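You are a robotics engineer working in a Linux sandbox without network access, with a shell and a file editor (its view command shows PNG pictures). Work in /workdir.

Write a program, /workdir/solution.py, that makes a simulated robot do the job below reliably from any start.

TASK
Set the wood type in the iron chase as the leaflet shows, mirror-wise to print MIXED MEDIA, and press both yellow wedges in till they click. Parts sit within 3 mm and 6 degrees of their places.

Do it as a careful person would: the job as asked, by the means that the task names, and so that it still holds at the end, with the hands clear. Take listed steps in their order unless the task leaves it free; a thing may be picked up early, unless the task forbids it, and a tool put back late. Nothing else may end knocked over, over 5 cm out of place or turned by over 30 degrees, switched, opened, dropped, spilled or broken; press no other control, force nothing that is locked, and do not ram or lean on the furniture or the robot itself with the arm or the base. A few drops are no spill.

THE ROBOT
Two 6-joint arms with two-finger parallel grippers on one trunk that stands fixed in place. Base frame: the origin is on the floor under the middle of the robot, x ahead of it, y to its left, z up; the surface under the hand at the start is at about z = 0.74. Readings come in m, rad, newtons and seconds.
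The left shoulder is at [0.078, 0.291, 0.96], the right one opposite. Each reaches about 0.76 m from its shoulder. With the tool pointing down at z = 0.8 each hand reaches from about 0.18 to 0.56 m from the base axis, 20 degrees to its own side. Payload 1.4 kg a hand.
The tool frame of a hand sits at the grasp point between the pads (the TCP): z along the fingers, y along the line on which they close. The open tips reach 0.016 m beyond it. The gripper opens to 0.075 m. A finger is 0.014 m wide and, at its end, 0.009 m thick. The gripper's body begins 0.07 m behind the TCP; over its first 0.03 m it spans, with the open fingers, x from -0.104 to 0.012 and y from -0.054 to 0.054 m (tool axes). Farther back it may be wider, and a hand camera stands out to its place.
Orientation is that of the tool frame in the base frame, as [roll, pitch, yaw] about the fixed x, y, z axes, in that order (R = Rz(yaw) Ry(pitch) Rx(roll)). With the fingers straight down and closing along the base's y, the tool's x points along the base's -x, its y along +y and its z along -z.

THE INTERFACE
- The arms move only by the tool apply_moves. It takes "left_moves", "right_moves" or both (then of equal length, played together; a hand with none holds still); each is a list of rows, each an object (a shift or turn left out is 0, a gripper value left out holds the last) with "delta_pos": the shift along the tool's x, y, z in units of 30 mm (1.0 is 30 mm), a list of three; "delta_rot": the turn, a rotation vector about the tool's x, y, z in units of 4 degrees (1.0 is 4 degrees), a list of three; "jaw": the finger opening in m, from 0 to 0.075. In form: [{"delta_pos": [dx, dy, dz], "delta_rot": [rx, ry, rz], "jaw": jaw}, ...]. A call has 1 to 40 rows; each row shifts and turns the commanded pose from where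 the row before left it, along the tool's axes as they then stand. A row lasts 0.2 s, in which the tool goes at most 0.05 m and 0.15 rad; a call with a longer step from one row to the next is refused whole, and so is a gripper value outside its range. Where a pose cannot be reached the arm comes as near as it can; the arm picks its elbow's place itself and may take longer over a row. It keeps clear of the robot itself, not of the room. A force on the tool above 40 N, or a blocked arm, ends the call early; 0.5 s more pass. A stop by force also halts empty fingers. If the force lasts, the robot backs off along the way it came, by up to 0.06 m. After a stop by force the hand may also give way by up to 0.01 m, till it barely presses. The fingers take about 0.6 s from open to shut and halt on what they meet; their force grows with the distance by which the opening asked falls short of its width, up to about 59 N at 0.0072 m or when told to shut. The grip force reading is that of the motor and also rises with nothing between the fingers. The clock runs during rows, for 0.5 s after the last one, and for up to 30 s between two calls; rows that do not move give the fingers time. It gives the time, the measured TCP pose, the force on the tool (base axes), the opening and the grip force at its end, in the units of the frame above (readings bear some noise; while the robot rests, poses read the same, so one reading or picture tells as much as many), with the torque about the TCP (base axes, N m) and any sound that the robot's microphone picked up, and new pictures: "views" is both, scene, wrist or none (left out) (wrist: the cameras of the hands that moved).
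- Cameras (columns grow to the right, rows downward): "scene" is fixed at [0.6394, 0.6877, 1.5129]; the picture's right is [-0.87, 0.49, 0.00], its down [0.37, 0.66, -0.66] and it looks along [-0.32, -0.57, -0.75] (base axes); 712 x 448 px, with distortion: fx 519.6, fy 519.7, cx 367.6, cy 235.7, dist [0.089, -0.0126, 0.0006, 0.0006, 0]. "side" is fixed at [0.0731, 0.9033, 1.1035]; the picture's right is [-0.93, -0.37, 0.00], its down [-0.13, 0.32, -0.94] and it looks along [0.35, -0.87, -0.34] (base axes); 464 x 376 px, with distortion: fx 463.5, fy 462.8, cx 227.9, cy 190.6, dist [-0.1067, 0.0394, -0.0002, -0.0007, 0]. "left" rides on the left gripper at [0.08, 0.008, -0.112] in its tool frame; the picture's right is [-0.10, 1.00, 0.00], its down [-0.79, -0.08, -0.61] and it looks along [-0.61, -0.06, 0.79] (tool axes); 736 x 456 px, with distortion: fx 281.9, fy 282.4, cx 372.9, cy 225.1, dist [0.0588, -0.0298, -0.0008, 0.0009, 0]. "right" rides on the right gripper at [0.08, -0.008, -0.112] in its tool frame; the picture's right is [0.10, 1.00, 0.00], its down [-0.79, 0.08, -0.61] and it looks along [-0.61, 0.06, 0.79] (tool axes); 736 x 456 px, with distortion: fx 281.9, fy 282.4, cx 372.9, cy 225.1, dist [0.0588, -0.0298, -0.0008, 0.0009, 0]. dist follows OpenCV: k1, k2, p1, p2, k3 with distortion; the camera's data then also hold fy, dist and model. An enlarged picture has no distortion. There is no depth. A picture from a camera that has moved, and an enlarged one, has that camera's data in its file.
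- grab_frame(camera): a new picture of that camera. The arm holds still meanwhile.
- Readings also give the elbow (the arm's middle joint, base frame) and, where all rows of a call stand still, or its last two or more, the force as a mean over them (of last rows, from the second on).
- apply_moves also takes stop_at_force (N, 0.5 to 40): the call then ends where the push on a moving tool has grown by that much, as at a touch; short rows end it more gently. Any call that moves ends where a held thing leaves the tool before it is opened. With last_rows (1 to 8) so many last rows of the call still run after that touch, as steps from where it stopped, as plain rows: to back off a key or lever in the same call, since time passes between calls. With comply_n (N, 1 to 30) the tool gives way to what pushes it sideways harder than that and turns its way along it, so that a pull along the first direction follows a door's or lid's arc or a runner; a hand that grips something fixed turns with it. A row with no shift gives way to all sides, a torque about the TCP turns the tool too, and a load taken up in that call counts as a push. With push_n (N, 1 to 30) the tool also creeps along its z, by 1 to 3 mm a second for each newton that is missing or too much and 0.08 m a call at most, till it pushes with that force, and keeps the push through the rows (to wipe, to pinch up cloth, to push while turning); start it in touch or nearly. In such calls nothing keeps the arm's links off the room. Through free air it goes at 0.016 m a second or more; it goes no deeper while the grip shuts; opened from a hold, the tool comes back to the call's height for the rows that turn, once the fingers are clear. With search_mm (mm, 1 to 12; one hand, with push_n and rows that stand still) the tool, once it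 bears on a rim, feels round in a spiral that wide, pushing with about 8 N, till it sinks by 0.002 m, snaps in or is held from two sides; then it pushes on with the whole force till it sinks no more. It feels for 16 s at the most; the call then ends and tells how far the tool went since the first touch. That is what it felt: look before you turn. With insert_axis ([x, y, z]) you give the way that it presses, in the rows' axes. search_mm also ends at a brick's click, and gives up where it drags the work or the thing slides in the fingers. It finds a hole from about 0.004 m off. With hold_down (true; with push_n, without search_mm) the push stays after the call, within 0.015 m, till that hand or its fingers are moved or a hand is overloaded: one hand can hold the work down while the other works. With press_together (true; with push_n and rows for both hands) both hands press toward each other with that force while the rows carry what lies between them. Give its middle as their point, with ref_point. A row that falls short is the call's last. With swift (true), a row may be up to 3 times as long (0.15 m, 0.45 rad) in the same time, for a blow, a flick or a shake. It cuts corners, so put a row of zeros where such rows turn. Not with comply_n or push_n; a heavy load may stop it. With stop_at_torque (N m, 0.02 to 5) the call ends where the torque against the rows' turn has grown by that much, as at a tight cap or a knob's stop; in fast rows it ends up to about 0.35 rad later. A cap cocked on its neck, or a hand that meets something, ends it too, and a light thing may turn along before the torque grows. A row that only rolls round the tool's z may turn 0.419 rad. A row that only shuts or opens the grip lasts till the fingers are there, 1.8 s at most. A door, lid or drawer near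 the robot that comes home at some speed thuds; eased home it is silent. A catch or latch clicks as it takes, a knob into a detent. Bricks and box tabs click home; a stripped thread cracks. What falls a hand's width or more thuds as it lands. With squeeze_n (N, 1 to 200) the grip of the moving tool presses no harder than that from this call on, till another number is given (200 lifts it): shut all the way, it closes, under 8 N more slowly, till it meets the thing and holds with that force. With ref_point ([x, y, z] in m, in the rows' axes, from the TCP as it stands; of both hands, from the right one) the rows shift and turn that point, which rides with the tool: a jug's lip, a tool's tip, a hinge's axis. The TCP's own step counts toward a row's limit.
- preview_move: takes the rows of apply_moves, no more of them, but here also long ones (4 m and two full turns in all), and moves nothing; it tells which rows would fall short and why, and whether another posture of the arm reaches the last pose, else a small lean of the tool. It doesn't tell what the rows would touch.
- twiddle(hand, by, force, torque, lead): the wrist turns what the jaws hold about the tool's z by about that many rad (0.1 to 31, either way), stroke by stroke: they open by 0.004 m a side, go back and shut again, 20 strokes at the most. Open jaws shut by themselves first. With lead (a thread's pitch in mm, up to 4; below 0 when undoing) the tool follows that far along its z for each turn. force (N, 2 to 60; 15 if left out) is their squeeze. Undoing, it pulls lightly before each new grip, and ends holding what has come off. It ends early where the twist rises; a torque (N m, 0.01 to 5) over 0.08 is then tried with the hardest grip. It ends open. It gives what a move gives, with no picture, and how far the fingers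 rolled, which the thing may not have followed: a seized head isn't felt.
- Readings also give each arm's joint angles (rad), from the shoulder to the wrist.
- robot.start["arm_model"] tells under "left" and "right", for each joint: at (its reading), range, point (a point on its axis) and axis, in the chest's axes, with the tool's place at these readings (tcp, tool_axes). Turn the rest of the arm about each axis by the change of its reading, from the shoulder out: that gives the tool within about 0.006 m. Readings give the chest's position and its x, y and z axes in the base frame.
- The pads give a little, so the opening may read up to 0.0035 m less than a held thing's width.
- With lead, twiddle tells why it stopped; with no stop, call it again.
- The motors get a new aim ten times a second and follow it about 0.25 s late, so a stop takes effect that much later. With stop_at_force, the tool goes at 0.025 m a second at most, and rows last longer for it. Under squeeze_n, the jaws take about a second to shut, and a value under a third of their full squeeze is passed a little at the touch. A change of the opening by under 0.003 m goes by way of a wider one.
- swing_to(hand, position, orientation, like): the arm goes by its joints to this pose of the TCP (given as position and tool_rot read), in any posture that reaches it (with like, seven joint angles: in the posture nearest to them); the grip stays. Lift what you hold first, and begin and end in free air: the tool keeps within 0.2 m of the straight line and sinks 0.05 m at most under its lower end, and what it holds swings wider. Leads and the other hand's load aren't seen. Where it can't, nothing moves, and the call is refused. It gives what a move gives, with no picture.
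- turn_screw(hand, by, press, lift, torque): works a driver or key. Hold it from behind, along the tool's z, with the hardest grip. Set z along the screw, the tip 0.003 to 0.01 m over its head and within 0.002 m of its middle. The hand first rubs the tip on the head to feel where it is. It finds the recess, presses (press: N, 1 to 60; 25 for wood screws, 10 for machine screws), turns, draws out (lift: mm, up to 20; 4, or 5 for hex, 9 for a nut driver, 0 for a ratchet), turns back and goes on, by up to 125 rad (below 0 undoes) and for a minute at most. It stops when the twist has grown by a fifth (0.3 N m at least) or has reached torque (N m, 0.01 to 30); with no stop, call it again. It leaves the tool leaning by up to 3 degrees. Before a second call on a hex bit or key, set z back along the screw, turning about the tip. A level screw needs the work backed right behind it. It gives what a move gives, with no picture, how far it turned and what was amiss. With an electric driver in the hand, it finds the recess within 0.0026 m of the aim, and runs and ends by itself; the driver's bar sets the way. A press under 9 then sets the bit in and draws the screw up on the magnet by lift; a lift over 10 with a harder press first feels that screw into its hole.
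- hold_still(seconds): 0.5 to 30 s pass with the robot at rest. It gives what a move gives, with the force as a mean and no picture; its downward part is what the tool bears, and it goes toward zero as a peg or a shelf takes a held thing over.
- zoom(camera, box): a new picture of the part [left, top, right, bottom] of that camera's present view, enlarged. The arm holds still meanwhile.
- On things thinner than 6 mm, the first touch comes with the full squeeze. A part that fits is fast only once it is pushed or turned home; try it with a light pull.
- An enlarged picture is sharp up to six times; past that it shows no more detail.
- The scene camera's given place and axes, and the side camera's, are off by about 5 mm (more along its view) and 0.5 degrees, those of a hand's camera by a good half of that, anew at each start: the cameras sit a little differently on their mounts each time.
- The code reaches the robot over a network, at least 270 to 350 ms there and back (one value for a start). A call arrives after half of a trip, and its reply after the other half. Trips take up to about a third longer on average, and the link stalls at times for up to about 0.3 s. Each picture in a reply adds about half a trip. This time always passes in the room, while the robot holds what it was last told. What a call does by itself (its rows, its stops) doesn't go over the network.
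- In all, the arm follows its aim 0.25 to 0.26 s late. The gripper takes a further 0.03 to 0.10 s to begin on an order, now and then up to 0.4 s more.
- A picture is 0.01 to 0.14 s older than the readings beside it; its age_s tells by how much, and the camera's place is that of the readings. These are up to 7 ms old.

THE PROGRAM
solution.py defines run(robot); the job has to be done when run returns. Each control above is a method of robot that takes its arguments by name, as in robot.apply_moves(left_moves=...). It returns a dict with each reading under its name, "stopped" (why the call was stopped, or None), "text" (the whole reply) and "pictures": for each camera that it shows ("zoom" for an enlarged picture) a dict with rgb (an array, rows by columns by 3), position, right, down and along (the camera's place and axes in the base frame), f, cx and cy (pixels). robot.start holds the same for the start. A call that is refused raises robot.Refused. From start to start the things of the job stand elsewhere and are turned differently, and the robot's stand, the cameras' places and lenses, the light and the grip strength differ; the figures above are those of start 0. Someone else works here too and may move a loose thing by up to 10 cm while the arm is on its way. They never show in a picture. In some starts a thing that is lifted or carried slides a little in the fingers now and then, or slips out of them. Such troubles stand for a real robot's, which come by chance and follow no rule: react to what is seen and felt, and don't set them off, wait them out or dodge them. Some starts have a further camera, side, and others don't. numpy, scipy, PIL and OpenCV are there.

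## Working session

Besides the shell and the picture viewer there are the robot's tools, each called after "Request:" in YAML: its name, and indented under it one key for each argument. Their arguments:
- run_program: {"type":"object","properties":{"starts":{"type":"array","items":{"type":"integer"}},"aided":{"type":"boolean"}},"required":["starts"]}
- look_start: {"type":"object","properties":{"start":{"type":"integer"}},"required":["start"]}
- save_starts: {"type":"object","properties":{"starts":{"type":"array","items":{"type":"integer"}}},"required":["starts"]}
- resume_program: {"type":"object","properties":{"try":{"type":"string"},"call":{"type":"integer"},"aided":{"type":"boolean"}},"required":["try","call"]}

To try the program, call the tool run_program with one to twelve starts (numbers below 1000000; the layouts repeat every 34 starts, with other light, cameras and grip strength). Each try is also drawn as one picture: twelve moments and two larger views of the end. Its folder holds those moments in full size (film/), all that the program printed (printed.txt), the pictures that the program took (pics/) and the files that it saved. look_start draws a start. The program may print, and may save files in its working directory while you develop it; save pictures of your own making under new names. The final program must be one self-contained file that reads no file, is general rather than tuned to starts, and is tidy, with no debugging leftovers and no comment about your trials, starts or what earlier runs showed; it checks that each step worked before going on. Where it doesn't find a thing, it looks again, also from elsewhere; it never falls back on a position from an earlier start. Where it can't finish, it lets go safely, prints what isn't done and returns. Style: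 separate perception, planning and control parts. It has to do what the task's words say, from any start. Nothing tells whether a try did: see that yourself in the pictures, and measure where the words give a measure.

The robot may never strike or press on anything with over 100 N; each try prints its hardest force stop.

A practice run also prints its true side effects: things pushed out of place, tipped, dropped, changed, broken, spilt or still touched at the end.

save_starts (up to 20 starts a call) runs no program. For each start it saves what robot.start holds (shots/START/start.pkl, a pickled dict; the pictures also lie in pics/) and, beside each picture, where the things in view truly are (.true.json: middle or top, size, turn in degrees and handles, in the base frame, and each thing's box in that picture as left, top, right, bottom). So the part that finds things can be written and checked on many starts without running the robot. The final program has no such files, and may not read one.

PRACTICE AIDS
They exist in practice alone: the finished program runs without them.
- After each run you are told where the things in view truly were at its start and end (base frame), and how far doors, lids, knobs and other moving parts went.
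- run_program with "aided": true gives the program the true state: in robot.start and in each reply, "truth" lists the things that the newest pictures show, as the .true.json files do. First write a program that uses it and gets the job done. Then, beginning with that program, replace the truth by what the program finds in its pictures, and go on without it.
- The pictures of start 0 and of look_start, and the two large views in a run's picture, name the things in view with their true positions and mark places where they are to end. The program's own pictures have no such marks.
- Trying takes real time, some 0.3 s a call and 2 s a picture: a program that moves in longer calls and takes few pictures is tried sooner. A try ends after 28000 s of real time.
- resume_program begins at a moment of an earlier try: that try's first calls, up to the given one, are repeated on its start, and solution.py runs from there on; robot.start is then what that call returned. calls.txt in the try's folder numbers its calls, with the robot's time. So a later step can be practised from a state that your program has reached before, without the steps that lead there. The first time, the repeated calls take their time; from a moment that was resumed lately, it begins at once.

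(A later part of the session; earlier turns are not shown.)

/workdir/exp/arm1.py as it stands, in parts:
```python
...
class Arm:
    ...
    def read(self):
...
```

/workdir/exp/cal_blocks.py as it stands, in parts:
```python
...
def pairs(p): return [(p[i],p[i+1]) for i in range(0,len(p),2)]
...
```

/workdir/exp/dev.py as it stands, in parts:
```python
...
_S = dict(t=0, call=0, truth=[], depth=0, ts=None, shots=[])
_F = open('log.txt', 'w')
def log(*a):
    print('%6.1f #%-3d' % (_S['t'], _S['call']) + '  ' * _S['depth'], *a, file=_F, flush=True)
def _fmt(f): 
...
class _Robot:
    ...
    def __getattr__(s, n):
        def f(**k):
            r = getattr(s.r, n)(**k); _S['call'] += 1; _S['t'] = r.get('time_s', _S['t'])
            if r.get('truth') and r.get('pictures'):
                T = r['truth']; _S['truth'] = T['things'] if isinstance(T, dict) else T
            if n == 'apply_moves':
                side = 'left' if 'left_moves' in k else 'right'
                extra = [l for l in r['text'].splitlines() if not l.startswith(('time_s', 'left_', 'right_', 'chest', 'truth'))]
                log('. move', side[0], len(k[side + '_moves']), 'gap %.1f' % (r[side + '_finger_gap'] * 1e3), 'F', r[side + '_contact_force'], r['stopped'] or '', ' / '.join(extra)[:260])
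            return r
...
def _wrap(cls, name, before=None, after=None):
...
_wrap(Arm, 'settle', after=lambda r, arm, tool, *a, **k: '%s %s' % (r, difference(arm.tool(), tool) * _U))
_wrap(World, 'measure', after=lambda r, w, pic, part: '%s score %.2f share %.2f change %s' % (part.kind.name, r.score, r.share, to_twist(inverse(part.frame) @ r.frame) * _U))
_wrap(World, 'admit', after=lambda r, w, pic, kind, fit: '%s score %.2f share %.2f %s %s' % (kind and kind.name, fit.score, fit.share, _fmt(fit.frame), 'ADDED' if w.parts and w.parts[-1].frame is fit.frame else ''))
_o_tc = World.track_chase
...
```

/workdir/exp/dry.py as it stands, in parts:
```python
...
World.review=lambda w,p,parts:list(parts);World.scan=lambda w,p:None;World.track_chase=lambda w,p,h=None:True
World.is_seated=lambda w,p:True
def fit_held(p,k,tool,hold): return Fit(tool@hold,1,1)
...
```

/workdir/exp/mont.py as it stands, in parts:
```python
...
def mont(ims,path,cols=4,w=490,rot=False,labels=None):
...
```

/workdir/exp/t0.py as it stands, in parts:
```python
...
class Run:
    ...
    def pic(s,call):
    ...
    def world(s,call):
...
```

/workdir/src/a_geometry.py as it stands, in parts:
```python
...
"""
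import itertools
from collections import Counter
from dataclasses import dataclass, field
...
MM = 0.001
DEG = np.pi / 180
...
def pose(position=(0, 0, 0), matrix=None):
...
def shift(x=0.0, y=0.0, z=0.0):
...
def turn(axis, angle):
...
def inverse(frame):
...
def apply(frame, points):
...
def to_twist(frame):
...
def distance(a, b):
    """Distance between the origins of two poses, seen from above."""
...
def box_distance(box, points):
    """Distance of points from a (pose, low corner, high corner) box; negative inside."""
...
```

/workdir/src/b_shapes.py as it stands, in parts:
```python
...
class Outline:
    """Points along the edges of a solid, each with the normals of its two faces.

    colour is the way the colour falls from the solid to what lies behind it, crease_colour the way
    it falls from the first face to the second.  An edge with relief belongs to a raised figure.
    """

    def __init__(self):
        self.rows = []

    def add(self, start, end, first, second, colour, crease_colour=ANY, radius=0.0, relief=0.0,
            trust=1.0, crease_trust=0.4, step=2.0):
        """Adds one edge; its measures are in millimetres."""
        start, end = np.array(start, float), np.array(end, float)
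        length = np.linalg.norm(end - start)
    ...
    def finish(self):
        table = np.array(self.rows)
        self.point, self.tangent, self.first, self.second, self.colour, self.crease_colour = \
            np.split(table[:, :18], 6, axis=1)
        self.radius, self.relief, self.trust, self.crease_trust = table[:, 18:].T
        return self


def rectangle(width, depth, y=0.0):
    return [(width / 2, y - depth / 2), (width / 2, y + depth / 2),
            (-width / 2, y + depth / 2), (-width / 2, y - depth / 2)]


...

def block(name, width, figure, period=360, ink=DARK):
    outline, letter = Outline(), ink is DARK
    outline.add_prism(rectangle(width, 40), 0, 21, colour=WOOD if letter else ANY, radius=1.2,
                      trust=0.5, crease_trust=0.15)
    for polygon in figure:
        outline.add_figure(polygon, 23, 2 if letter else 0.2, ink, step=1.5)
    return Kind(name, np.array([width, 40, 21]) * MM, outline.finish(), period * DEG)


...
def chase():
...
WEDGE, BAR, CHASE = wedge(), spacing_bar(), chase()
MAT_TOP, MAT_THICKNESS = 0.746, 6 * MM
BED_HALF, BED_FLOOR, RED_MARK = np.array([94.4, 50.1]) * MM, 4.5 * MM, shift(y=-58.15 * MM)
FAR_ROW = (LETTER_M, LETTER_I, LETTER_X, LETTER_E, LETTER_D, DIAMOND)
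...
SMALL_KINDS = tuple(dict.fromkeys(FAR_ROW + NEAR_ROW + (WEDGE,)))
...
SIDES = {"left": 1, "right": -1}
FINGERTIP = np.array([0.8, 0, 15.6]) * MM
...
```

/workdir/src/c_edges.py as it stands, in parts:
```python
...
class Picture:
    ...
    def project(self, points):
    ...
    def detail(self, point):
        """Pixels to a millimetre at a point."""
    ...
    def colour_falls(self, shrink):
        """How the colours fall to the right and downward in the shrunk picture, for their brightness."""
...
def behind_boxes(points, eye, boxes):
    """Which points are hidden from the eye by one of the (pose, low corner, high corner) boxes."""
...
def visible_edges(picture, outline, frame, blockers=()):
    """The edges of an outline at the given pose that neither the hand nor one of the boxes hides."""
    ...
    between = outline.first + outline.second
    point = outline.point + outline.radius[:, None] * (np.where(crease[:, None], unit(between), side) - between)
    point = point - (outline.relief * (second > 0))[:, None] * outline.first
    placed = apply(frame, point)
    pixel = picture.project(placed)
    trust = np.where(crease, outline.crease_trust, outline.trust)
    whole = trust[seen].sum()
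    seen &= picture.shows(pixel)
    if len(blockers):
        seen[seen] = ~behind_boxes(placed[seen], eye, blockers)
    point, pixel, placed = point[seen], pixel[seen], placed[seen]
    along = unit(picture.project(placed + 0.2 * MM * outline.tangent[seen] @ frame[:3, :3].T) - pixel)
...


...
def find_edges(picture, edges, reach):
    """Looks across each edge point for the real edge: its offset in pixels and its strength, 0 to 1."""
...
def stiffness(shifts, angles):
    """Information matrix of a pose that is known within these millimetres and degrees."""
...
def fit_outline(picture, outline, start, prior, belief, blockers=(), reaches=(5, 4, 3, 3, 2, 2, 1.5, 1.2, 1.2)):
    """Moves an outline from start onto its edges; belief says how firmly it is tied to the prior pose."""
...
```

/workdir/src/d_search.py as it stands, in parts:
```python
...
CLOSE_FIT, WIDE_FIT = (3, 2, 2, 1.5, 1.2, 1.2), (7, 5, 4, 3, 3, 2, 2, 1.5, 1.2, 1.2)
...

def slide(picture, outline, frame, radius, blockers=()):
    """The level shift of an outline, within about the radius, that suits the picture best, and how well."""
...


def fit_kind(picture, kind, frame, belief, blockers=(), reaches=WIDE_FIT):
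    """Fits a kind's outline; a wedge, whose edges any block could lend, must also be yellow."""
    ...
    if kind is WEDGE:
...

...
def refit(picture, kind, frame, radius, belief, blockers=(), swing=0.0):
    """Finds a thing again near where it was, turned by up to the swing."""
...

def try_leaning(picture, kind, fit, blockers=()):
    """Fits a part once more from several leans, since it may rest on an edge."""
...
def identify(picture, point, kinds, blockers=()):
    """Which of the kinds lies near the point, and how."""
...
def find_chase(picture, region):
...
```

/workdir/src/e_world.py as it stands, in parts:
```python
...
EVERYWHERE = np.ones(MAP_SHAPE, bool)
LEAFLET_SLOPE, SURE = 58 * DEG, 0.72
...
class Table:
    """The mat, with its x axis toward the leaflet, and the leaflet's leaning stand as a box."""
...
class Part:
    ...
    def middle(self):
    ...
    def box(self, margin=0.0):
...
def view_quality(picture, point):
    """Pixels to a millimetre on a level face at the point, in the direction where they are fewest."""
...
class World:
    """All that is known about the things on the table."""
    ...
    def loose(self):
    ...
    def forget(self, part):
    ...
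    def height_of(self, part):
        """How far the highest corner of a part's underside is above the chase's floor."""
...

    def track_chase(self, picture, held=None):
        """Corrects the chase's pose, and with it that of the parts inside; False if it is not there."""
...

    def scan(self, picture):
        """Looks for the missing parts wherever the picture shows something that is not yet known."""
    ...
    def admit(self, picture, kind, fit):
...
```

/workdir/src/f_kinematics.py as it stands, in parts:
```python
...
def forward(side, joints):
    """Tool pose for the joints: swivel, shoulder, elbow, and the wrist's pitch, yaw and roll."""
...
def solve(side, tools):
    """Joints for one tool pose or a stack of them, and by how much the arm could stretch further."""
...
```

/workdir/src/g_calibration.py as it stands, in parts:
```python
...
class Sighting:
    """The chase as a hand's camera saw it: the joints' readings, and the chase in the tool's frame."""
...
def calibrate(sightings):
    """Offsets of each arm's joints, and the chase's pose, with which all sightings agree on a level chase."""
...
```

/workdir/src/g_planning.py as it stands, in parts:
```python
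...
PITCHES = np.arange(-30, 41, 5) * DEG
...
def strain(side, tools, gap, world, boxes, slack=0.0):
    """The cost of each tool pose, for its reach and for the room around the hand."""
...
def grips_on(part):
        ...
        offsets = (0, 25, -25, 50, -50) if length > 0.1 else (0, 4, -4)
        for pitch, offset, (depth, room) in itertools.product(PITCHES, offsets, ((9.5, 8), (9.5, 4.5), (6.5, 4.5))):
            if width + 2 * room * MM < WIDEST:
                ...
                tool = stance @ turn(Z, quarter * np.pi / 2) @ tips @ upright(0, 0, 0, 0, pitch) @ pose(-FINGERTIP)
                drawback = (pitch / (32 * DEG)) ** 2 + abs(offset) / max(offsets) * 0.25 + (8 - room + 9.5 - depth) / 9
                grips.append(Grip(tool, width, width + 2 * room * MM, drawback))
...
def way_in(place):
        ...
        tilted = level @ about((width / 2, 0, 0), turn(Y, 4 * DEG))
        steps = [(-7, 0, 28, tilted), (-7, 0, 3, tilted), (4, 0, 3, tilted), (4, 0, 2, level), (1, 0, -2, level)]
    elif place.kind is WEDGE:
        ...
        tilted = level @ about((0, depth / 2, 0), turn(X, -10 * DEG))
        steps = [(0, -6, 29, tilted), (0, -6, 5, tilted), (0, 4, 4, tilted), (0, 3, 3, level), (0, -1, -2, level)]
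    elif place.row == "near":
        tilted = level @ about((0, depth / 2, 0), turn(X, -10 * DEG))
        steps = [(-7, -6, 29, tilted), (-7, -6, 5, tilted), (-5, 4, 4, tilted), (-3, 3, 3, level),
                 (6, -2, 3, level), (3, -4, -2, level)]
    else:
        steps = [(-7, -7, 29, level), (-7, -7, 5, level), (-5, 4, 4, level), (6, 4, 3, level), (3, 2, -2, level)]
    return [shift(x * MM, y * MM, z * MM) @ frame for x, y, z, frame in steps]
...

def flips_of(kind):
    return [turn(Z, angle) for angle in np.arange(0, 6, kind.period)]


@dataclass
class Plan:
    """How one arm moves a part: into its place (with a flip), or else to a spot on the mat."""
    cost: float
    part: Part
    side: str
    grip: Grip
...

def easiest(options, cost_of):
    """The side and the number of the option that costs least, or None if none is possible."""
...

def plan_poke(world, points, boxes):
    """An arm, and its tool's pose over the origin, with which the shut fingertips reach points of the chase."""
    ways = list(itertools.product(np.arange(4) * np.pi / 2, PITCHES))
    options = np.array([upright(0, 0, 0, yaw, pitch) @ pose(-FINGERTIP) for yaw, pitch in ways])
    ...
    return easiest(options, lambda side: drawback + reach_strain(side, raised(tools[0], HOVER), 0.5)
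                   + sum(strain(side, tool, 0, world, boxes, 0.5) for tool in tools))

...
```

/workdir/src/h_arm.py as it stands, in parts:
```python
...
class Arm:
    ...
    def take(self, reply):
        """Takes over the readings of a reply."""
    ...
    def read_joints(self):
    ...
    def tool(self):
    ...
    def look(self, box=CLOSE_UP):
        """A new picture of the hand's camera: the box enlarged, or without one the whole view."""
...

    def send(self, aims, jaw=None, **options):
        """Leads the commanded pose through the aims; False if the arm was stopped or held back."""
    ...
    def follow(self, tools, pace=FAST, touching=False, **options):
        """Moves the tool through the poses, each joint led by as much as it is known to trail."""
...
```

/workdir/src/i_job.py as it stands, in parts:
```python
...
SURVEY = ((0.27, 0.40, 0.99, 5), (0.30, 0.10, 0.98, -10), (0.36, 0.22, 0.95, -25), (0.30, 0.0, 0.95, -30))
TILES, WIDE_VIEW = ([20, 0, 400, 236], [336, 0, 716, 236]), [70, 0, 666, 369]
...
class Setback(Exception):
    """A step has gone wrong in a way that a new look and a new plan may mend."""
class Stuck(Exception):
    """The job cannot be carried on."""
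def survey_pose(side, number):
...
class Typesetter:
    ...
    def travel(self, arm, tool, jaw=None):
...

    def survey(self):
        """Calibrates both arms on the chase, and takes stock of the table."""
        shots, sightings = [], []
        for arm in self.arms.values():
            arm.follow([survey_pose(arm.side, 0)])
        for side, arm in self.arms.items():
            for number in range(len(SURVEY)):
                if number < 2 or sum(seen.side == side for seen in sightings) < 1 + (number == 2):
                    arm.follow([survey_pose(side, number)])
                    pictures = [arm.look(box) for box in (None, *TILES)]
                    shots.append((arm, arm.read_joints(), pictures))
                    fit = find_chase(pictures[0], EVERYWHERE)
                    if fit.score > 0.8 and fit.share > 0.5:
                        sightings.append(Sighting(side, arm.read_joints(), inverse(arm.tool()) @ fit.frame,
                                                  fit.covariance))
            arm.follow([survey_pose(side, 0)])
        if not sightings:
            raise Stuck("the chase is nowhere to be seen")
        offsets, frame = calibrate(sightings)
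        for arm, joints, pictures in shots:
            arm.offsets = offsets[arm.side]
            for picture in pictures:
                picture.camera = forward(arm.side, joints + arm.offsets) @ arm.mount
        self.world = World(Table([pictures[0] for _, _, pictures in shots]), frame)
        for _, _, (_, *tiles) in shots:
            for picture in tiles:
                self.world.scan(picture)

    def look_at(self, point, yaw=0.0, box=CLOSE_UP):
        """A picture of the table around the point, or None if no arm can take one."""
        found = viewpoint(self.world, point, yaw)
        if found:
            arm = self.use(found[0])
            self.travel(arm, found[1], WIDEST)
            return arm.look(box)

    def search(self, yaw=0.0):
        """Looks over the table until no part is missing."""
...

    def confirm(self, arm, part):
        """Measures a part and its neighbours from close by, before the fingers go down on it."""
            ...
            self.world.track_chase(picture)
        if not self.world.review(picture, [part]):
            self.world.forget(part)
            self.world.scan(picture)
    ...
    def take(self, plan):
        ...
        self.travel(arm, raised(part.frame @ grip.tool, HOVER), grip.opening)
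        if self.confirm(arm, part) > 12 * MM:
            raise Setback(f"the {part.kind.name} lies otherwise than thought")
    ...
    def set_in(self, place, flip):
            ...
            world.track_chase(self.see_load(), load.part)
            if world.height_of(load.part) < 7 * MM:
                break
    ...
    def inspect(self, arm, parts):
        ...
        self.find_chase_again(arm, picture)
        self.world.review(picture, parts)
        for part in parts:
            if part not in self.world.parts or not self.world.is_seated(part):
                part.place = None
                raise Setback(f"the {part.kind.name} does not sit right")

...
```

View /workdir/pics/a.png

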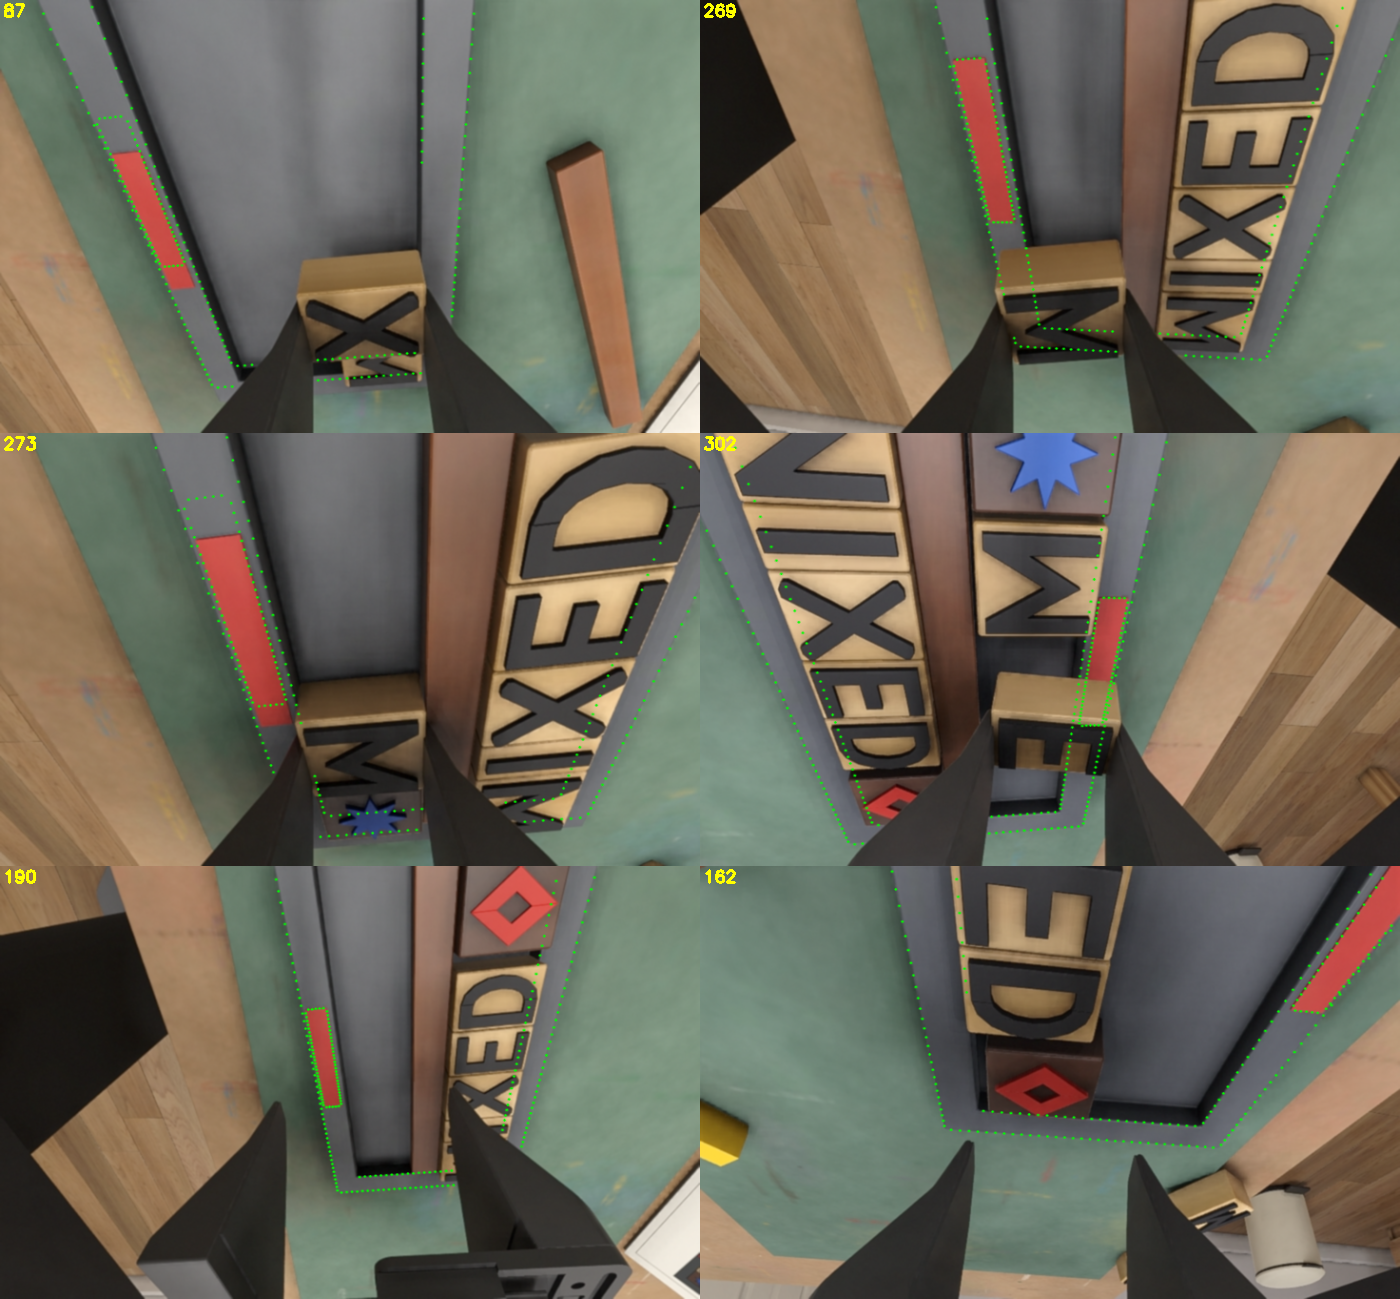

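```bash
cd /workdir; python3 - <<'E'
p='/workdir/src/d_search.py';s=open(p).read()
s=s.replace('''def try_leaning(''','''def refit_long(picture, kind, frame, radius, belief, blockers=()):
    """Finds a long thing again: first by its long edges, then lengthwise by the few edges across it."""
    def merit(moved):
        edges = visible_edges(picture, kind.outline, moved, blockers)
        if len(edges.index) == 0:
            return 0.0
        reach = max(1.0, 0.5 * picture.detail(moved[:3, 3]))
        offset, strength = find_edges(picture, edges, reach)
        crosswise = np.abs(kind.outline.tangent[edges.index, 0]) < 0.5
        return (edges.trust * (strength * np.exp(-0.5 * (offset / reach) ** 2) - 0.15))[crosswise].sum()

    fit = max(refit(picture, kind, frame, radius, belief, blockers), fit_kind(picture, kind, frame, belief, blockers),
              key=lambda fit: fit.score)
    level = fit.frame @ shift(-(inverse(frame) @ fit.frame)[0, 3])
    along = max(np.arange(-1.5 * radius, 1.5 * radius, MM), key=lambda x: merit(level @ shift(x)) - abs(x) / 0.03)
    return fit_outline(picture, kind.outline, level @ shift(along), frame, belief, blockers, CLOSE_FIT)


def try_leaning(''')
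open(p,'w').write(s)
E
cat > /tmp/a.py <<'E'
exec(open('/workdir/exp/t0.py').read())
R=Run('012_start0');out=[];t=time.time()
for c,d in R.shots.items():
    if not d['parts']: continue
    W=R.world(c);tip=apply(d['tool'],FINGERTIP)
    if box_distance(CHASE.box(W.chase),tip)>.06: continue
    if c<52: continue
    p=R.pic(c);bl=[q.box(-.7*MM) for q in W.parts if q.place]
    held=None
    if d['gap']<.041:
        nxt=[k for k in R.shots if k>c]
        prev=[k for k in R.shots if k<c][-1];Wp=R.world(c);q=min(Wp.loose(),key=lambda q:np.linalg.norm(q.middle()-apply(R.shots[prev]['tool'],FINGERTIP)))
        hold=inverse(R.shots[prev]['tool'])@q.frame;held=q;bl.append(q.kind.box(d['tool']@hold,-.7*MM))
    f=refit(p,CHASE,W.chase,12*MM,stiffness(5,1.2),bl);g=refit_long(p,CHASE,W.chase,12*MM,stiffness(5,1.2),bl)
    out.append('%d%s %.2f/%.2f dx%.0f'%(c,d['side'][0],f.score,g.score,(inverse(f.frame)@g.frame)[0,3]*1e3)+(' %s d%.1f'%(held.kind.name[-1],21-apply(inverse(hold),FINGERTIP)[2]*1e3) if held else ''))
print(' | '.join(out),time.time()-t)
E
python3 /tmp/a.py
```

```text
52l 0.91/0.91 dx-0 M d10.4 | 56l 0.86/0.86 dx0 M d10.0 | 59l 0.90/0.90 dx-0 | 70r 0.87/0.87 dx0 I d10.4 | 73r 0.88/0.88 dx-0 I d9.5 | 76r 0.88/0.81 dx2 | 87l 0.74/0.90 dx13 X d10.4 | 89l 0.89/0.89 dx-0 X d10.5 | 92l 0.90/0.90 dx0 X d10.5 | 95l 0.91/0.91 dx-0 | 97l 0.90/0.90 dx0 | 99l 0.88/0.88 dx-0 | 103l 0.90/0.90 dx0 X d-9.4 | 105l 0.91/0.91 dx-0 X d8.8 | 108l 0.89/0.89 dx0 X d8.7 | 111l 0.90/0.90 dx0 | 122r 0.86/0.86 dx0 E d9.0 | 125r 0.91/0.91 dx-0 E d9.1 | 128r 0.91/0.91 dx-0 | 139l 0.87/0.87 dx-0 D d9.6 | 142l 0.88/0.88 dx0 D d9.7 | 145l 0.85/0.85 dx-0 | 156r 0.81/0.82 dx0 d d9.4 | 159r 0.78/0.79 dx-0 d d9.3 | 162r 0.89/0.89 dx0 | 174l 0.87/0.87 dx-0 r d17.0 | 178l 0.81/0.81 dx0 r d16.1 | 181l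 0.86/0.86 dx-0 M d24.8 | 183l 0.87/0.87 dx0 M d-17.4 | 185l 0.86/0.86 dx0 M d-30.8 | 190l 0.83/0.83 dx-0 | 201r 0.90/0.90 dx0 r d11.2 | 206r 0.81/0.82 dx-0 r d11.3 | 208r 0.87/0.87 dx-0 r d11.8 | 210r 0.82/0.82 dx-0 r d11.6 | 212r 0.89/0.89 dx-0 r d11.9 | 217r 0.83/0.83 dx0 r d11.6 | 220r 0.89/0.89 dx0 r d11.7 | 225r 0.88/0.88 dx-0 | 227r 0.88/0.88 dx-0 | 229r 0.84/0.84 dx0 | 233r 0.88/0.88 dx-0 r d-5.9 | 235r 0.88/0.88 dx0 r d9.8 | 238r 0.83/0.83 dx-0 r d10.0 | 241r 0.87/0.87 dx-0 | 263l 0.94/0.94 dx-0 | 269l 0.74/0.89 dx10 M d9.0 | 273l 0.71/0.87 dx8 M d9.1 | 276l 0.68/0.77 dx13 | 302r 0.65/0.65 dx0 E d9.1 | 304r 0.25/0.76 dx9 E d9.3 | 311r 0.24/0.79 dx8 | 313r 0.27/0.49 dx6 | 319r 0.65/0.66 dx0 E d9.2 | 321r 0.21/0.56 dx9 E d9.4 | 326r 0.31/0.79 dx6 | 328r 0.27/0.78 dx9 | 330r 0.26/0.51 dx6 | 336r 0.66/0.66 dx0 E d9.0 | 338r 0.27/0.77 dx10 E d9.2 | 343r 0.28/0.77 dx10 | 345r 0.25/0.79 dx6 | 347r 0.23/0.66 dx5 | 353r 0.64/0.65 dx0 E d9.5 | 355r 0.21/0.56 dx10 E d9.7 | 362r 0.29/0.80 dx6 | 364r 0.26/0.66 dx7 | 370r 0.65/0.65 dx0 E d9.8 | 372r 0.21/0.54 dx10 E d10.0 | 377r 0.33/0.77 dx6 20.08056640625
```

```bash
cd /workdir; python3 - <<'E'
p='/workdir/src/d_search.py';s=open(p).read()
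a=s.index('def slide(');b=s.index('def fit_kind(')
s=s[:a]+'''def slide(picture, outline, frame, radius, blockers=(), heights=(0.0,), points=60):
    """The shift of an outline, level within the radius, that suits the picture best, and how well."""
    edges = visible_edges(picture, outline, frame, blockers)
    if edges.share < 0.2:
        return 0.0, frame
    shrink = max(1, round(1.2 * picture.detail(frame[:3, 3])))
    falls, some = picture.colour_falls(shrink), slice(None, None, max(1, len(edges.trust) // points))
    steps = np.linspace(-radius, radius, 2 * int(radius / (1.4 * MM)) + 1)
    shifts = np.stack(np.meshgrid(steps, steps, heights), -1).reshape(-1, 3)
    placed, pixel = apply(frame, edges.point[some]), edges.pixel[some, None]
    slopes = (picture.project(placed[:, None] + MM * np.eye(3)) - pixel) / MM
    columns, rows = np.moveaxis(((pixel + shifts @ slopes) / shrink + 0.5).astype(int), -1, 0)
    cells = np.clip(rows, 0, falls.shape[0] - 1) * falls.shape[1] + np.clip(columns, 0, falls.shape[1] - 1)
    plain = ~edges.colour[some].any(1)
    colour = np.where(plain[:, None], 0.2, edges.colour[some])
    weights = (edges.across[some, :, None] * colour[:, None]).reshape(-1, 6, 1).astype(np.float32)
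    strength = (falls.reshape(-1, 6).take(cells, 0) @ weights)[..., 0]
    strength[plain] = np.abs(strength[plain])
    total = edges.trust[some] @ (strength / (np.abs(strength) + 0.12)) / edges.trust[some].sum()
    return float(total.max()), pose(shifts[total.argmax()]) @ frame


'''+s[b:]
s=s.replace('''    fit = max(refit(picture, kind, frame, radius, belief, blockers), fit_kind(picture, kind, frame, belief, blockers),
              key=lambda fit: fit.score)
    level = fit.frame @ shift(-(inverse(frame) @ fit.frame)[0, 3])
    along = max(np.arange(-1.5 * radius, 1.5 * radius, MM), key=lambda x: merit(level @ shift(x)) - abs(x) / 0.03)
    return fit_outline(picture, kind.outline, level @ shift(along), frame, belief, blockers, CLOSE_FIT)
''','''    _, slid = slide(picture, kind.outline, frame, radius, blockers, np.linspace(-0.6, 0.6, 7) * radius, 150)
    fit = max((fit_outline(picture, kind.outline, start, frame, belief, blockers, WIDE_FIT) for start in (frame, slid)),
              key=lambda fit: fit.score)
    level = fit.frame @ shift(-(inverse(frame) @ fit.frame)[0, 3])
    along = max(np.arange(-1.5 * radius, 1.5 * radius, MM), key=lambda x: merit(level @ shift(x)) - abs(x) / 0.03)
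    return max(fit_outline(picture, kind.outline, level @ shift(along), frame, belief, blockers, CLOSE_FIT), fit,
               key=lambda fit: fit.score)
''')
open(p,'w').write(s)
p='/workdir/src/b_shapes.py';s=open(p).read()
s=s.replace("4.5 * MM, shift(y=-58.15","5 * MM, shift(y=-58.15")
open(p,'w').write(s)
E
cat > /tmp/b.py <<'E'
exec(open('/tmp/a.py').read().split("for c,d in")[0])
off={'left':np.array([1.9,-.3,0,2.5,-1.2,1])*DEG,'right':np.array([.7,-1.2,.6,-.9,.6,-.8])*DEG}
S=[];cs=[]
for c,d in R.shots.items():
    p=None
    if c in (4,8,13,17,21):
        p=R.pic(c);f=find_chase(p,EVERYWHERE)
        if f.score>.8 and f.share>.5: S.append(Sighting(d['side'],solve(d['side'],d['tool'])[0],inverse(d['tool'])@f.frame,f.covariance));cs.append(c)
    if c<52: continue
    W=R.world(c);tip=apply(d['tool'],FINGERTIP)
    if box_distance(CHASE.box(W.chase),tip)>.06 : continue
    p=R.pic(c);bl=[q.box(-.7*MM) for q in W.parts if q.place]
    if d['gap']<.041:
        prev=[k for k in R.shots if k<c][-1];q=min(W.loose(),key=lambda q:np.linalg.norm(q.middle()-apply(R.shots[prev]['tool'],FINGERTIP)))
        bl.append(q.kind.box(d['tool']@inverse(R.shots[prev]['tool'])@q.frame,-.7*MM))
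    f=refit_long(p,CHASE,W.chase,12*MM,stiffness(5,1.2),bl)
    if c>260 or f.score<.8: out.append('%d %.2f'%(c,f.score))
    if f.score>.75: S.append(Sighting(d['side'],solve(d['side'],d['tool'])[0]-off[d['side']],inverse(d['tool'])@f.frame,f.covariance));cs.append(c)
print(out,time.time()-t);pickle.dump((cs,[s.__dict__ for s in S]),open('/tmp/S.pkl','wb'))
for name,use in (('survey',[c for c in cs if c<50]),('+1',[c for c in cs if c<50 or c in(59,76)]),('+1x4',[c for c in cs if c<50]+[59,76]*4),('all',cs)):
    o,F=calibrate([S[cs.index(c)] for c in use])
    for side in SIDES:
        E=np.array([to_twist(inverse(F)@forward(s.side,s.joints+o[s.side])@s.chase)*U for c,s in zip(cs,S) if c>50 and s.side==side])
        print(name,side,o[side]/DEG,'mean',E.mean(0),'sd',E.std(0))
E
python3 /tmp/b.py
```

```text
['159 0.79', '263 0.94', '269 0.89', '273 0.87', '276 0.77', '302 0.65', '304 0.76', '311 0.79', '313 0.49', '319 0.66', '321 0.56', '326 0.79', '328 0.78', '330 0.51', '336 0.66', '338 0.77', '343 0.77', '345 0.79', '347 0.66', '353 0.65', '355 0.56', '362 0.80', '364 0.66', '370 0.65', '372 0.54', '377 0.77'] 24.030906438827515
survey left [ 1.9 -0.3  0.   2.5 -1.2  1. ] mean [ 0.9  2.1  3.1  0.4 -0.7 -0. ] sd [1.  0.9 0.6 0.2 0.3 0.2]
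survey right [ 0.7 -1.2  0.6 -0.9  0.6 -0.8] mean [-1.9  4.1  5.7  0.5  0.3 -0. ] sd [1.5 1.2 2.8 0.3 0.2 0.2]
+1 left [ 2.4  0.4 -0.6  2.6 -1.1  1.1] mean [ 1.8  1.   0.9  0.3 -0.4 -0. ] sd [1.  1.  0.5 0.1 0.2 0.2]
+1 right [ 0.7  0.4 -1.1 -0.6  0.7 -0.5] mean [-1.5  2.5  0.9  0.2  0.2 -0.1] sd [1.2 1.2 1.8 0.3 0.2 0.2]
+1x4 left [ 2.4  1.  -1.   2.9 -1.   1.1] mean [ 2.   0.8 -0.   0.1 -0.1 -0.1] sd [1.1 1.1 0.6 0.1 0.2 0.2]
+1x4 right [ 0.7  1.3 -2.1 -0.   0.7 -0.3] mean [-0.9  2.1 -1.1 -0.2  0.  -0.1] sd [1.1 1.3 1.5 0.3 0.2 0.2]
all left [ 2.8  0.8  0.5  1.7 -1.   1. ] mean [ 0.1  0.1  0.1  0.  -0.   0. ] sd [0.9 0.8 0.4 0.1 0.2 0.2]
all right [ 1.1  1.3 -1.1 -1.2  0.6 -0.5] mean [-0.2  0.1 -0.1  0.   0.  -0. ] sd [1.2 1.2 1.3 0.3 0.2 0.2]
```

```bash
cd /workdir; cat >> exp/t0.py <<'E'
def draw_fit(pic,outline,frame,blockers=(),im=None):
    if im is None: im=np.clip(255*(pic.rgb/255)**.8,0,255).astype(np.uint8)
    e=visible_edges(pic,outline,frame,blockers)
    if len(e.index)<2: return im
    o,s=find_edges(pic,e,1.2);a=np.minimum(s/.6,1)*np.exp(-.5*(o/.8)**2)
    for p,v in zip(e.pixel,a): cv2.circle(im,tuple((p*16).astype(int).tolist()),22,(int(255*min(1,2-2*v)),int(255*min(1,2*v)),0),-1,cv2.LINE_AA,4)
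    return im
def blockers_at(R,c):
    d=R.shots[c];W=R.world(c);bl=[q.box(-.7*MM) for q in W.parts if q.place]
    if .01<d['gap']<.041:
        prev=[k for k in R.shots if k<c][-1];q=min(W.loose(),key=lambda q:np.linalg.norm(q.middle()-apply(R.shots[prev]['tool'],FINGERTIP)))
        bl.append(q.kind.box(d['tool']@inverse(R.shots[prev]['tool'])@q.frame,-.7*MM))
    return bl
E
cat > /tmp/a.py <<'E'
exec(open('/workdir/exp/t0.py').read())
R=Run('012_start0');ims=[];cs=(302,313,321,276)
for c in cs:
    p=R.pic(c);W=R.world(c);bl=blockers_at(R,c);f=refit_long(p,CHASE,W.chase,12*MM,stiffness(5,1.2),bl)
    print(c,f.score,f.share,to_twist(inverse(W.chase)@f.frame)*U);ims.append(draw_fit(p,CHASE.outline,f.frame,bl))
mont(ims,'/workdir/pics/a.png',cols=2,w=640,labels=cs)
E
rm pics/a.png; python3 /tmp/a.py
```

```text
302 0.6503829873384417 0.5366343258614921 [ 3.2  3.   5.2 -0.   1.4  0.5]
313 0.4905970893980433 0.20163666121112928 [ 7.8  1.  -0.9  0.2  0.3 -0.1]
321 0.5587969668462112 0.19999999999999998 [8.6 1.7 0.6 0.5 0.4 0.3]
276 0.7679243009904799 0.5275288092189501 [10.7  1.7  0.3 -0.  -0.1  0.2]
```

View /workdir/pics/a.png

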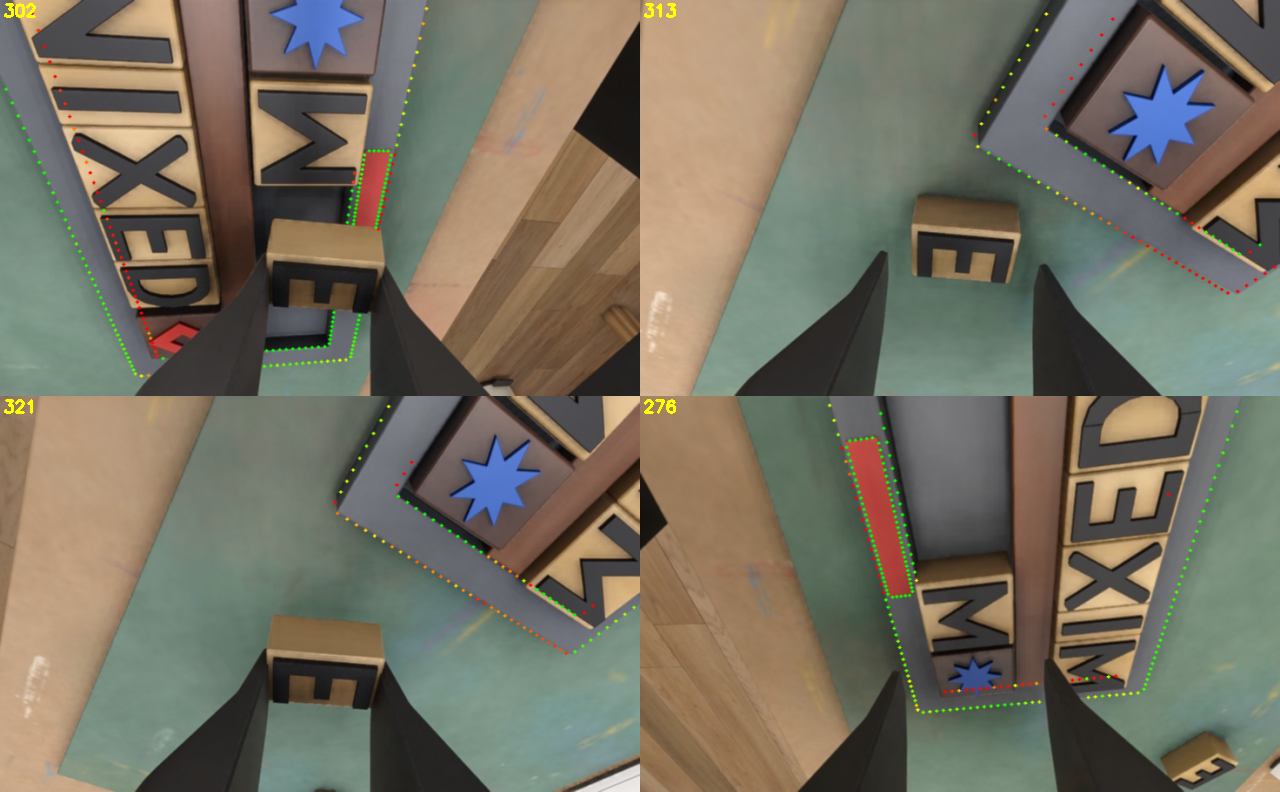

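```bash
cd /workdir; python3 - <<'E'
def sub(p,*pairs):
    p='/workdir/src/'+p;s=open(p).read()
    for a,b in zip(pairs[::2],pairs[1::2]):
        assert s.count(a)==1,(p,a,s.count(a));s=s.replace(a,b)
    open(p,'w').write(s)
open('/workdir/exp/sub.py','w').write('''def sub(p,*pairs):
    p='/workdir/'+(p if '/' in p else 'src/'+p);s=open(p).read()
    for a,b in zip(pairs[::2],pairs[1::2]):
        assert s.count(a)==1,(p,a,s.count(a));s=s.replace(a,b)
    open(p,'w').write(s)
def cut(p,a,b,new):
    p='/workdir/'+(p if '/' in p else 'src/'+p);s=open(p).read();assert s.count(a)==1,(a,s.count(a));i=s.index(a);j=s.index(b,i+1) if b else len(s)
    open(p,'w').write(s[:i]+new+s[j:])
''')
exec(open('/workdir/exp/sub.py').read())
sub('a_geometry.py','import itertools\n','import copy\nimport itertools\n')
sub('b_shapes.py','''    it falls from the first face to the second.  An edge with relief belongs to a raised figure.
''','''    it falls from the first face to the second.  An edge with relief belongs to a raised figure.
    cargo lists boxes that ride on the solid and may hide its edges.
''','self.rows = []\n','self.rows, self.cargo = [], []\n',
'''        self.radius, self.relief, self.trust, self.crease_trust = table[:, 18:].T
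        return self
''','''        self.radius, self.relief, self.trust, self.crease_trust = table[:, 18:].T
        return self

    def carrying(self, boxes):
        loaded = copy.copy(self)
        loaded.cargo = boxes
        return loaded
''')
sub('c_edges.py','''    if len(blockers):
        seen[seen] = ~behind_boxes(placed[seen], eye, blockers)
''','''    cargo = [(frame @ place, low, high) for place, low, high in outline.cargo]
    seen[seen] = ~behind_boxes(placed[seen], eye, [*blockers, *cargo])
''')
s=open('/workdir/src/d_search.py').read();a=s.index('def refit_long');b=s.index('def try_leaning')
s=s[:a]+s[a:b].replace('picture, kind, frame','picture, outline, frame').replace('kind.outline','outline')+s[b:]
open('/workdir/src/d_search.py','w').write(s)
cut('e_world.py','    def track_chase(','    def scan(','''    def inside(self):
        return [part for part in self.parts if part.place or box_distance(CHASE.box(self.chase), part.middle()) < 0]

    def fit_chase(self, picture, held=None, radius=12 * MM):
        into, inside = inverse(self.chase), [part for part in self.inside() if part is not held]
        outline = CHASE.outline.carrying([part.kind.box(into @ part.frame, 0.5 * MM) for part in inside])
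        blockers = [part.box(0.5 * MM) for part in self.parts if part not in inside]
        fit = refit_long(picture, outline, self.chase, radius, stiffness(5, 1.2), blockers)
        if fit.score < SURE:
            guess = find_chase(picture, self.table.region).frame
            fit = max(fit, refit_long(picture, outline, guess, radius, stiffness(5, 1.2), blockers),
                      key=lambda fit: fit.score)
        return fit

    def track_chase(self, picture, held=None):
        """Corrects the chase's pose, and with it that of the parts inside; False if it is not seen."""
        fit = self.fit_chase(picture, held)
        change = to_twist(inverse(self.chase) @ fit.frame)
        near = np.linalg.norm(change[:3]) < 10 * MM and np.linalg.norm(change[3:]) < 3 * DEG
        if fit.score < (0.6 if near else SURE) or fit.share < (0.15 if near else 0.3):
            return False
        for part in self.inside():
            if part is not held:
                part.frame = fit.frame @ inverse(self.chase) @ part.frame
        self.chase = fit.frame
        return True

    def measure(self, picture, part):
        """Fits a part afresh near its known pose."""
        blockers = self.blockers(part)
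        if part.kind is BAR:
            belief = stiffness((6, 4, 2), (0.7, 1.5, 3)) if part.place else stiffness((12, 6, 4), (3, 2, 4))
            return refit_long(picture, BAR.outline, part.frame, (5 if part.place else 14) * MM, belief, blockers)
        if part.place:
            return refit(picture, part.kind, part.frame, 6 * MM, stiffness(3, 3), blockers)
        fit = refit(picture, part.kind, part.frame, 16 * MM, stiffness(6, 4), blockers, swing=6 * DEG)
        return try_leaning(picture, part.kind, fit, blockers) if 0.4 < fit.score < 0.8 else fit

    def review(self, picture, parts):
        """Measures those of the parts that are in view, forgets any that has gone, and lists the ones seen."""
        seen = []
        for part in list(parts):
            quality = view_quality(picture, part.middle())
            share = visible_edges(picture, part.kind.outline, part.frame, self.blockers(part)).share
            if quality < min(0.8 * part.quality, 0.9) or share < 0.35:
                continue
            fit = self.measure(picture, part)
            if fit.score > 0.62 and fit.share > 0.3:
                if quality > 0.7 * part.quality or distance(fit.frame, part.frame) > 8 * MM:
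                    part.frame, part.quality = fit.frame, quality
                seen.append(part)
            elif quality > 0.7 and share > 0.6:
                self.forget(part)
        return seen

    def recognise(self, picture, part):
        """Tries all kinds and turns on a loose part; False if it has turned out to be of another kind."""
        if part.kind is not BAR:
            known = self.measure(picture, part)
            kind, fit = identify(picture, part.middle()[:2], SMALL_KINDS, self.blockers(part))
            if fit.score > max(known.score + 0.02, SURE) and fit.share > 0.5:
                if kind is not part.kind:
                    self.forget(part)
                    self.admit(picture, kind, fit)
                    return False
                part.frame = nearest_alike(kind, fit.frame, part.frame)
        return True

''')
sub('b_shapes.py','''def block(name, width''','''def flips_of(kind):
    return [turn(Z, angle) for angle in np.arange(0, 6, kind.period)]


def nearest_alike(kind, frame, other):
    """Of the poses in which a part looks as it does in the frame, the one most like the other pose."""
    return max((frame @ flip for flip in flips_of(kind)), key=lambda way: way[:3, 0] @ other[:3, 0])


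def block(name, width''')
sub('g_planning.py','''def flips_of(kind):
    return [turn(Z, angle) for angle in np.arange(0, 6, kind.period)]


''','',
'((9.5, 8), (9.5, 4.5), (6.5, 4.5))','((9, 8), (9, 4.5), (6.5, 4.5))','(8 - room + 9.5 - depth)','(8 - room + 9 - depth)',
'''steps = [(-7, 0, 28, tilted), (-7, 0, 3, tilted), (4, 0, 3, tilted), (4, 0, 2, level), (1, 0, -2, level)]''',
'''steps = [(-8, 0, 28, tilted), (-8, 0, 3, tilted), (7, 0, 3, tilted), (7, 0, 2, level), (4, 0, -4, level)]''',
'''(0, 4, 4, tilted), (0, 3, 3, level), (0, -1, -2, level)]''','''(0, 5, 4, tilted), (0, 4, 3, level), (0, -1, -5, level)]''',
'''(-5, 4, 4, tilted), (-3, 3, 3, level),
                 (6, -2, 3, level), (3, -4, -2, level)]''','''(-6, 5, 4, tilted), (-4, 4, 3, level),
                 (8, -1, 2, level), (11, -3, -4, level)]''',
'''(-5, 4, 4, level), (6, 4, 3, level), (3, 2, -2, level)]''','''(-2, 3, 4, level), (8, 4, 3, level), (11, 6, -3, level)]''',
'''def plan_poke(world, points, boxes):
    """An arm, and its tool's pose over the origin, with which the shut fingertips reach points of the chase."""
    ways = list(itertools.product(np.arange(4) * np.pi / 2, PITCHES))''','''def plan_poke(world, points, boxes, sides=tuple(SIDES), yaws=(0, 90, 180, 270)):
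    """An arm, and its tool's pose over the origin, with which the shut fingertips reach points of the chase."""
    ways = list(itertools.product(np.array(yaws) * DEG, PITCHES))''',
'''                   + sum(strain(side, tool, 0, world, boxes, 0.5) for tool in tools))''','''                   + sum(strain(side, tool, 0, world, boxes, 0.5) for tool in tools), sides)''',
)
cut('g_planning.py','def easiest(','def plan_poke','''def easiest(options, cost_of, sides=tuple(SIDES)):
    """The side and the option that cost least, or None if none is possible."""
    costs = np.array([cost_of(side) for side in sides])
    side, number = np.unravel_index(costs.argmin(), costs.shape)
    return (sides[side], options[number]) if np.isfinite(costs.min()) else None


''')
cut('i_job.py','    def survey(self):','    def look_at(','''    def survey(self):
        """Calibrates both arms on the chase, from afar and then from close by, and takes stock of the table."""
        shots, sightings = [], []
        for arm in self.arms.values():
            arm.follow([survey_pose(arm.side, 0)])
        for side, arm in self.arms.items():
            for number in range(len(SURVEY)):
                if number < 2 or not any(seen.side == side for seen in sightings):
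                    arm.follow([survey_pose(side, number)])
                    pictures = [arm.look(box) for box in (None, *TILES)]
                    shots.append((arm, arm.read_joints(), pictures))
                    sightings += arm.sighting(find_chase(pictures[0], EVERYWHERE))
            arm.follow([survey_pose(side, 0)])
        if not sightings:
            raise Stuck("the chase is nowhere to be seen")
        self.adjust(shots, sightings)
        for side in SIDES:
            found = plan_poke(self.world, [25 * MM * Z], [], (side,), (0, 180))
            if found:
                arm = self.use(side)
                self.travel(arm, self.world.chase @ shift(z=50 * MM) @ found[1])
                sightings += 3 * arm.sighting(self.world.fit_chase(arm.look(WIDE_VIEW), radius=20 * MM))
        self.adjust(shots, sightings)
        for _, _, (_, *tiles) in shots:
            for picture in tiles:
                self.world.scan(picture)

    def adjust(self, shots, sightings):
        """Sets the arms' offsets by the sightings, and builds the world anew from the (arm, joints, pictures) shots."""
        offsets, frame = calibrate(sightings)
        for arm, joints, pictures in shots:
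            arm.offsets = offsets[arm.side]
            for picture in pictures:
                picture.camera = forward(arm.side, joints + arm.offsets) @ arm.mount
        self.world = World(Table([pictures[0] for _, _, pictures in shots]), frame)

''')
sub('h_arm.py','''    def send(self''','''    def sighting(self, fit):
        """A list with the sighting of the chase that a good fit in the newest picture stands for, else an empty one."""
        good = fit.score > 0.78 and fit.share > 0.45
        return [Sighting(self.side, self.read_joints(), inverse(self.tool()) @ fit.frame, fit.covariance)] * good

    def send(self''')
sub('i_job.py','''    def confirm(self, arm, part):''','''    def confirm(self, arm, part, afresh=False):''',
'''        if not self.world.review(picture, [part]):
''','''        part.quality = 0.0
        if afresh and not self.world.recognise(picture, part):
            raise Setback(f"what seemed a {part.kind.name} is something else")
        if not self.world.review(picture, [part]):
''','if self.confirm(arm, part) > 12 * MM:','if self.confirm(arm, part, afresh=True) > 14 * MM:',
'world.height_of(load.part) < 7 * MM','world.height_of(load.part) < 8.5 * MM',
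'''        self.world.review(picture, parts)
''','''        for part in parts:
            part.quality = 0.0
        self.world.review(picture, [part for part in self.world.parts if part.place][::-1])
''')
sub('exp/dev.py',"if not l.startswith(('time_s', 'left_', 'right_', 'chest', 'truth'))]","if not l.startswith(('time_s', 'left_', 'right_', 'chest', 'truth')) and 'joints allow' not in l]",
"_wrap(World, 'measure', after=lambda r, w, pic, part: '%s score %.2f share %.2f change %s' % (part.kind.name, r.score, r.share, to_twist(inverse(part.frame) @ r.frame) * _U))",
"_wrap(World, 'measure', after=lambda r, w, pic, part: '%s%s score %.2f share %.2f change %s' % ('SET ' * bool(part.place), part.kind.name, r.score, r.share, to_twist(inverse(part.frame) @ r.frame) * _U))\n_wrap(World, 'fit_chase', after=lambda r, *a, **k: 'score %.2f share %.2f' % (r.score, r.share))\n_wrap(None, 'identify', after=lambda r, *a: '%s %.2f %.2f %s' % (r[0] and r[0].name, r[1].score, r[1].share, _fmt(r[1].frame)) if r[1].score > .6 else '')",
"'ADDED' if w.parts and w.parts[-1].frame is fit.frame else ''))","'ADDED') if w.parts and w.parts[-1].frame is fit.frame else '')",
"def log(*a):\n    print('%6.1f #%-3d' % (_S['t'], _S['call']) + '  ' * _S['depth'], *a, file=_F, flush=True)","def log(*a):\n    print('#%d' % _S['call'], ' '.join(' '.join(map(str, a)).split()).replace('[ ', '[').replace('-0.0', '0').replace('0.0', '0') if 'Traceback' not in str(a[0]) else a[0], file=_F, flush=True)")
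s=open('/workdir/exp/dev.py').read().replace(".replace('-0.0', '0').replace('0.0', '0')","");open('/workdir/exp/dev.py','w').write(s)
E
sed -i 's/^World.is_seated=/World.recognise=lambda w,p,q:True;World.is_seated=/' exp/dry.py
export OMP_NUM_THREADS=1 OPENBLAS_NUM_THREADS=1; python3 exp/dry.py 0 | tail; cat > /tmp/a.py <<'E'
exec(open('/workdir/exp/t0.py').read())
R=Run('012_start0')
for c in (302,313,276,190,162):
    p=R.pic(c);W=R.world(c);t=time.time();f=W.fit_chase(p);print(c,'%.2f %.2f'%(f.score,f.share),'%.2f'%(time.time()-t),W.track_chase(p),[(q.kind.name[-1],round(W.measure(p,q).score,2)) for q in W.parts if q.place])
for c in (44,63,82,115,149,166):
    if c in R.shots:
        p=R.pic(c);W=R.world(c);q=min(W.loose(),key=lambda q:np.linalg.norm(q.middle()-apply(R.shots[c]['tool'],FINGERTIP)));t=time.time();print(c,q.kind.name,W.recognise(p,q),W.measure(p,q).score,time.time()-t)
E
python3 /tmp/a.py; python3 build.py exp/dev.py
```

```text
0 rows 1671 calls 214 pics 115 cpu 18
302 0.60 0.60 1.02 False [('X', 0.82), ('M', 0.92), ('M', 0.84), ('E', 0.86), ('d', 0.88), ('I', 0.85), ('r', 0.92), ('r', 0.91), ('D', 0.83)]
313 0.71 0.15 0.78 False [('X', 0.0), ('M', 0.0), ('M', 0.96), ('E', 0.0), ('d', 0.0), ('I', 0.0), ('r', 0.82), ('r', 0.27), ('D', 0.0)]
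276 0.85 0.47 0.25 True [('X', 0.9), ('M', 0.22), ('M', 0.86), ('E', 0.91), ('d', 0.0), ('I', 0.88), ('r', 0.8), ('r', 0.76), ('D', 0.92)]
190 0.87 0.59 0.25 True [('X', 0.9), ('M', 0.76), ('E', 0.86), ('d', 0.91), ('I', 0.74), ('r', 0.71), ('D', 0.91)]
162 0.90 0.43 0.24 True [('X', 0.0), ('M', 0.0), ('E', 0.94), ('d', 0.85), ('I', 0.0), ('D', 0.91)]
44 letter M True 0.8191617664080036 0.9479155540466309
1915 lines
```

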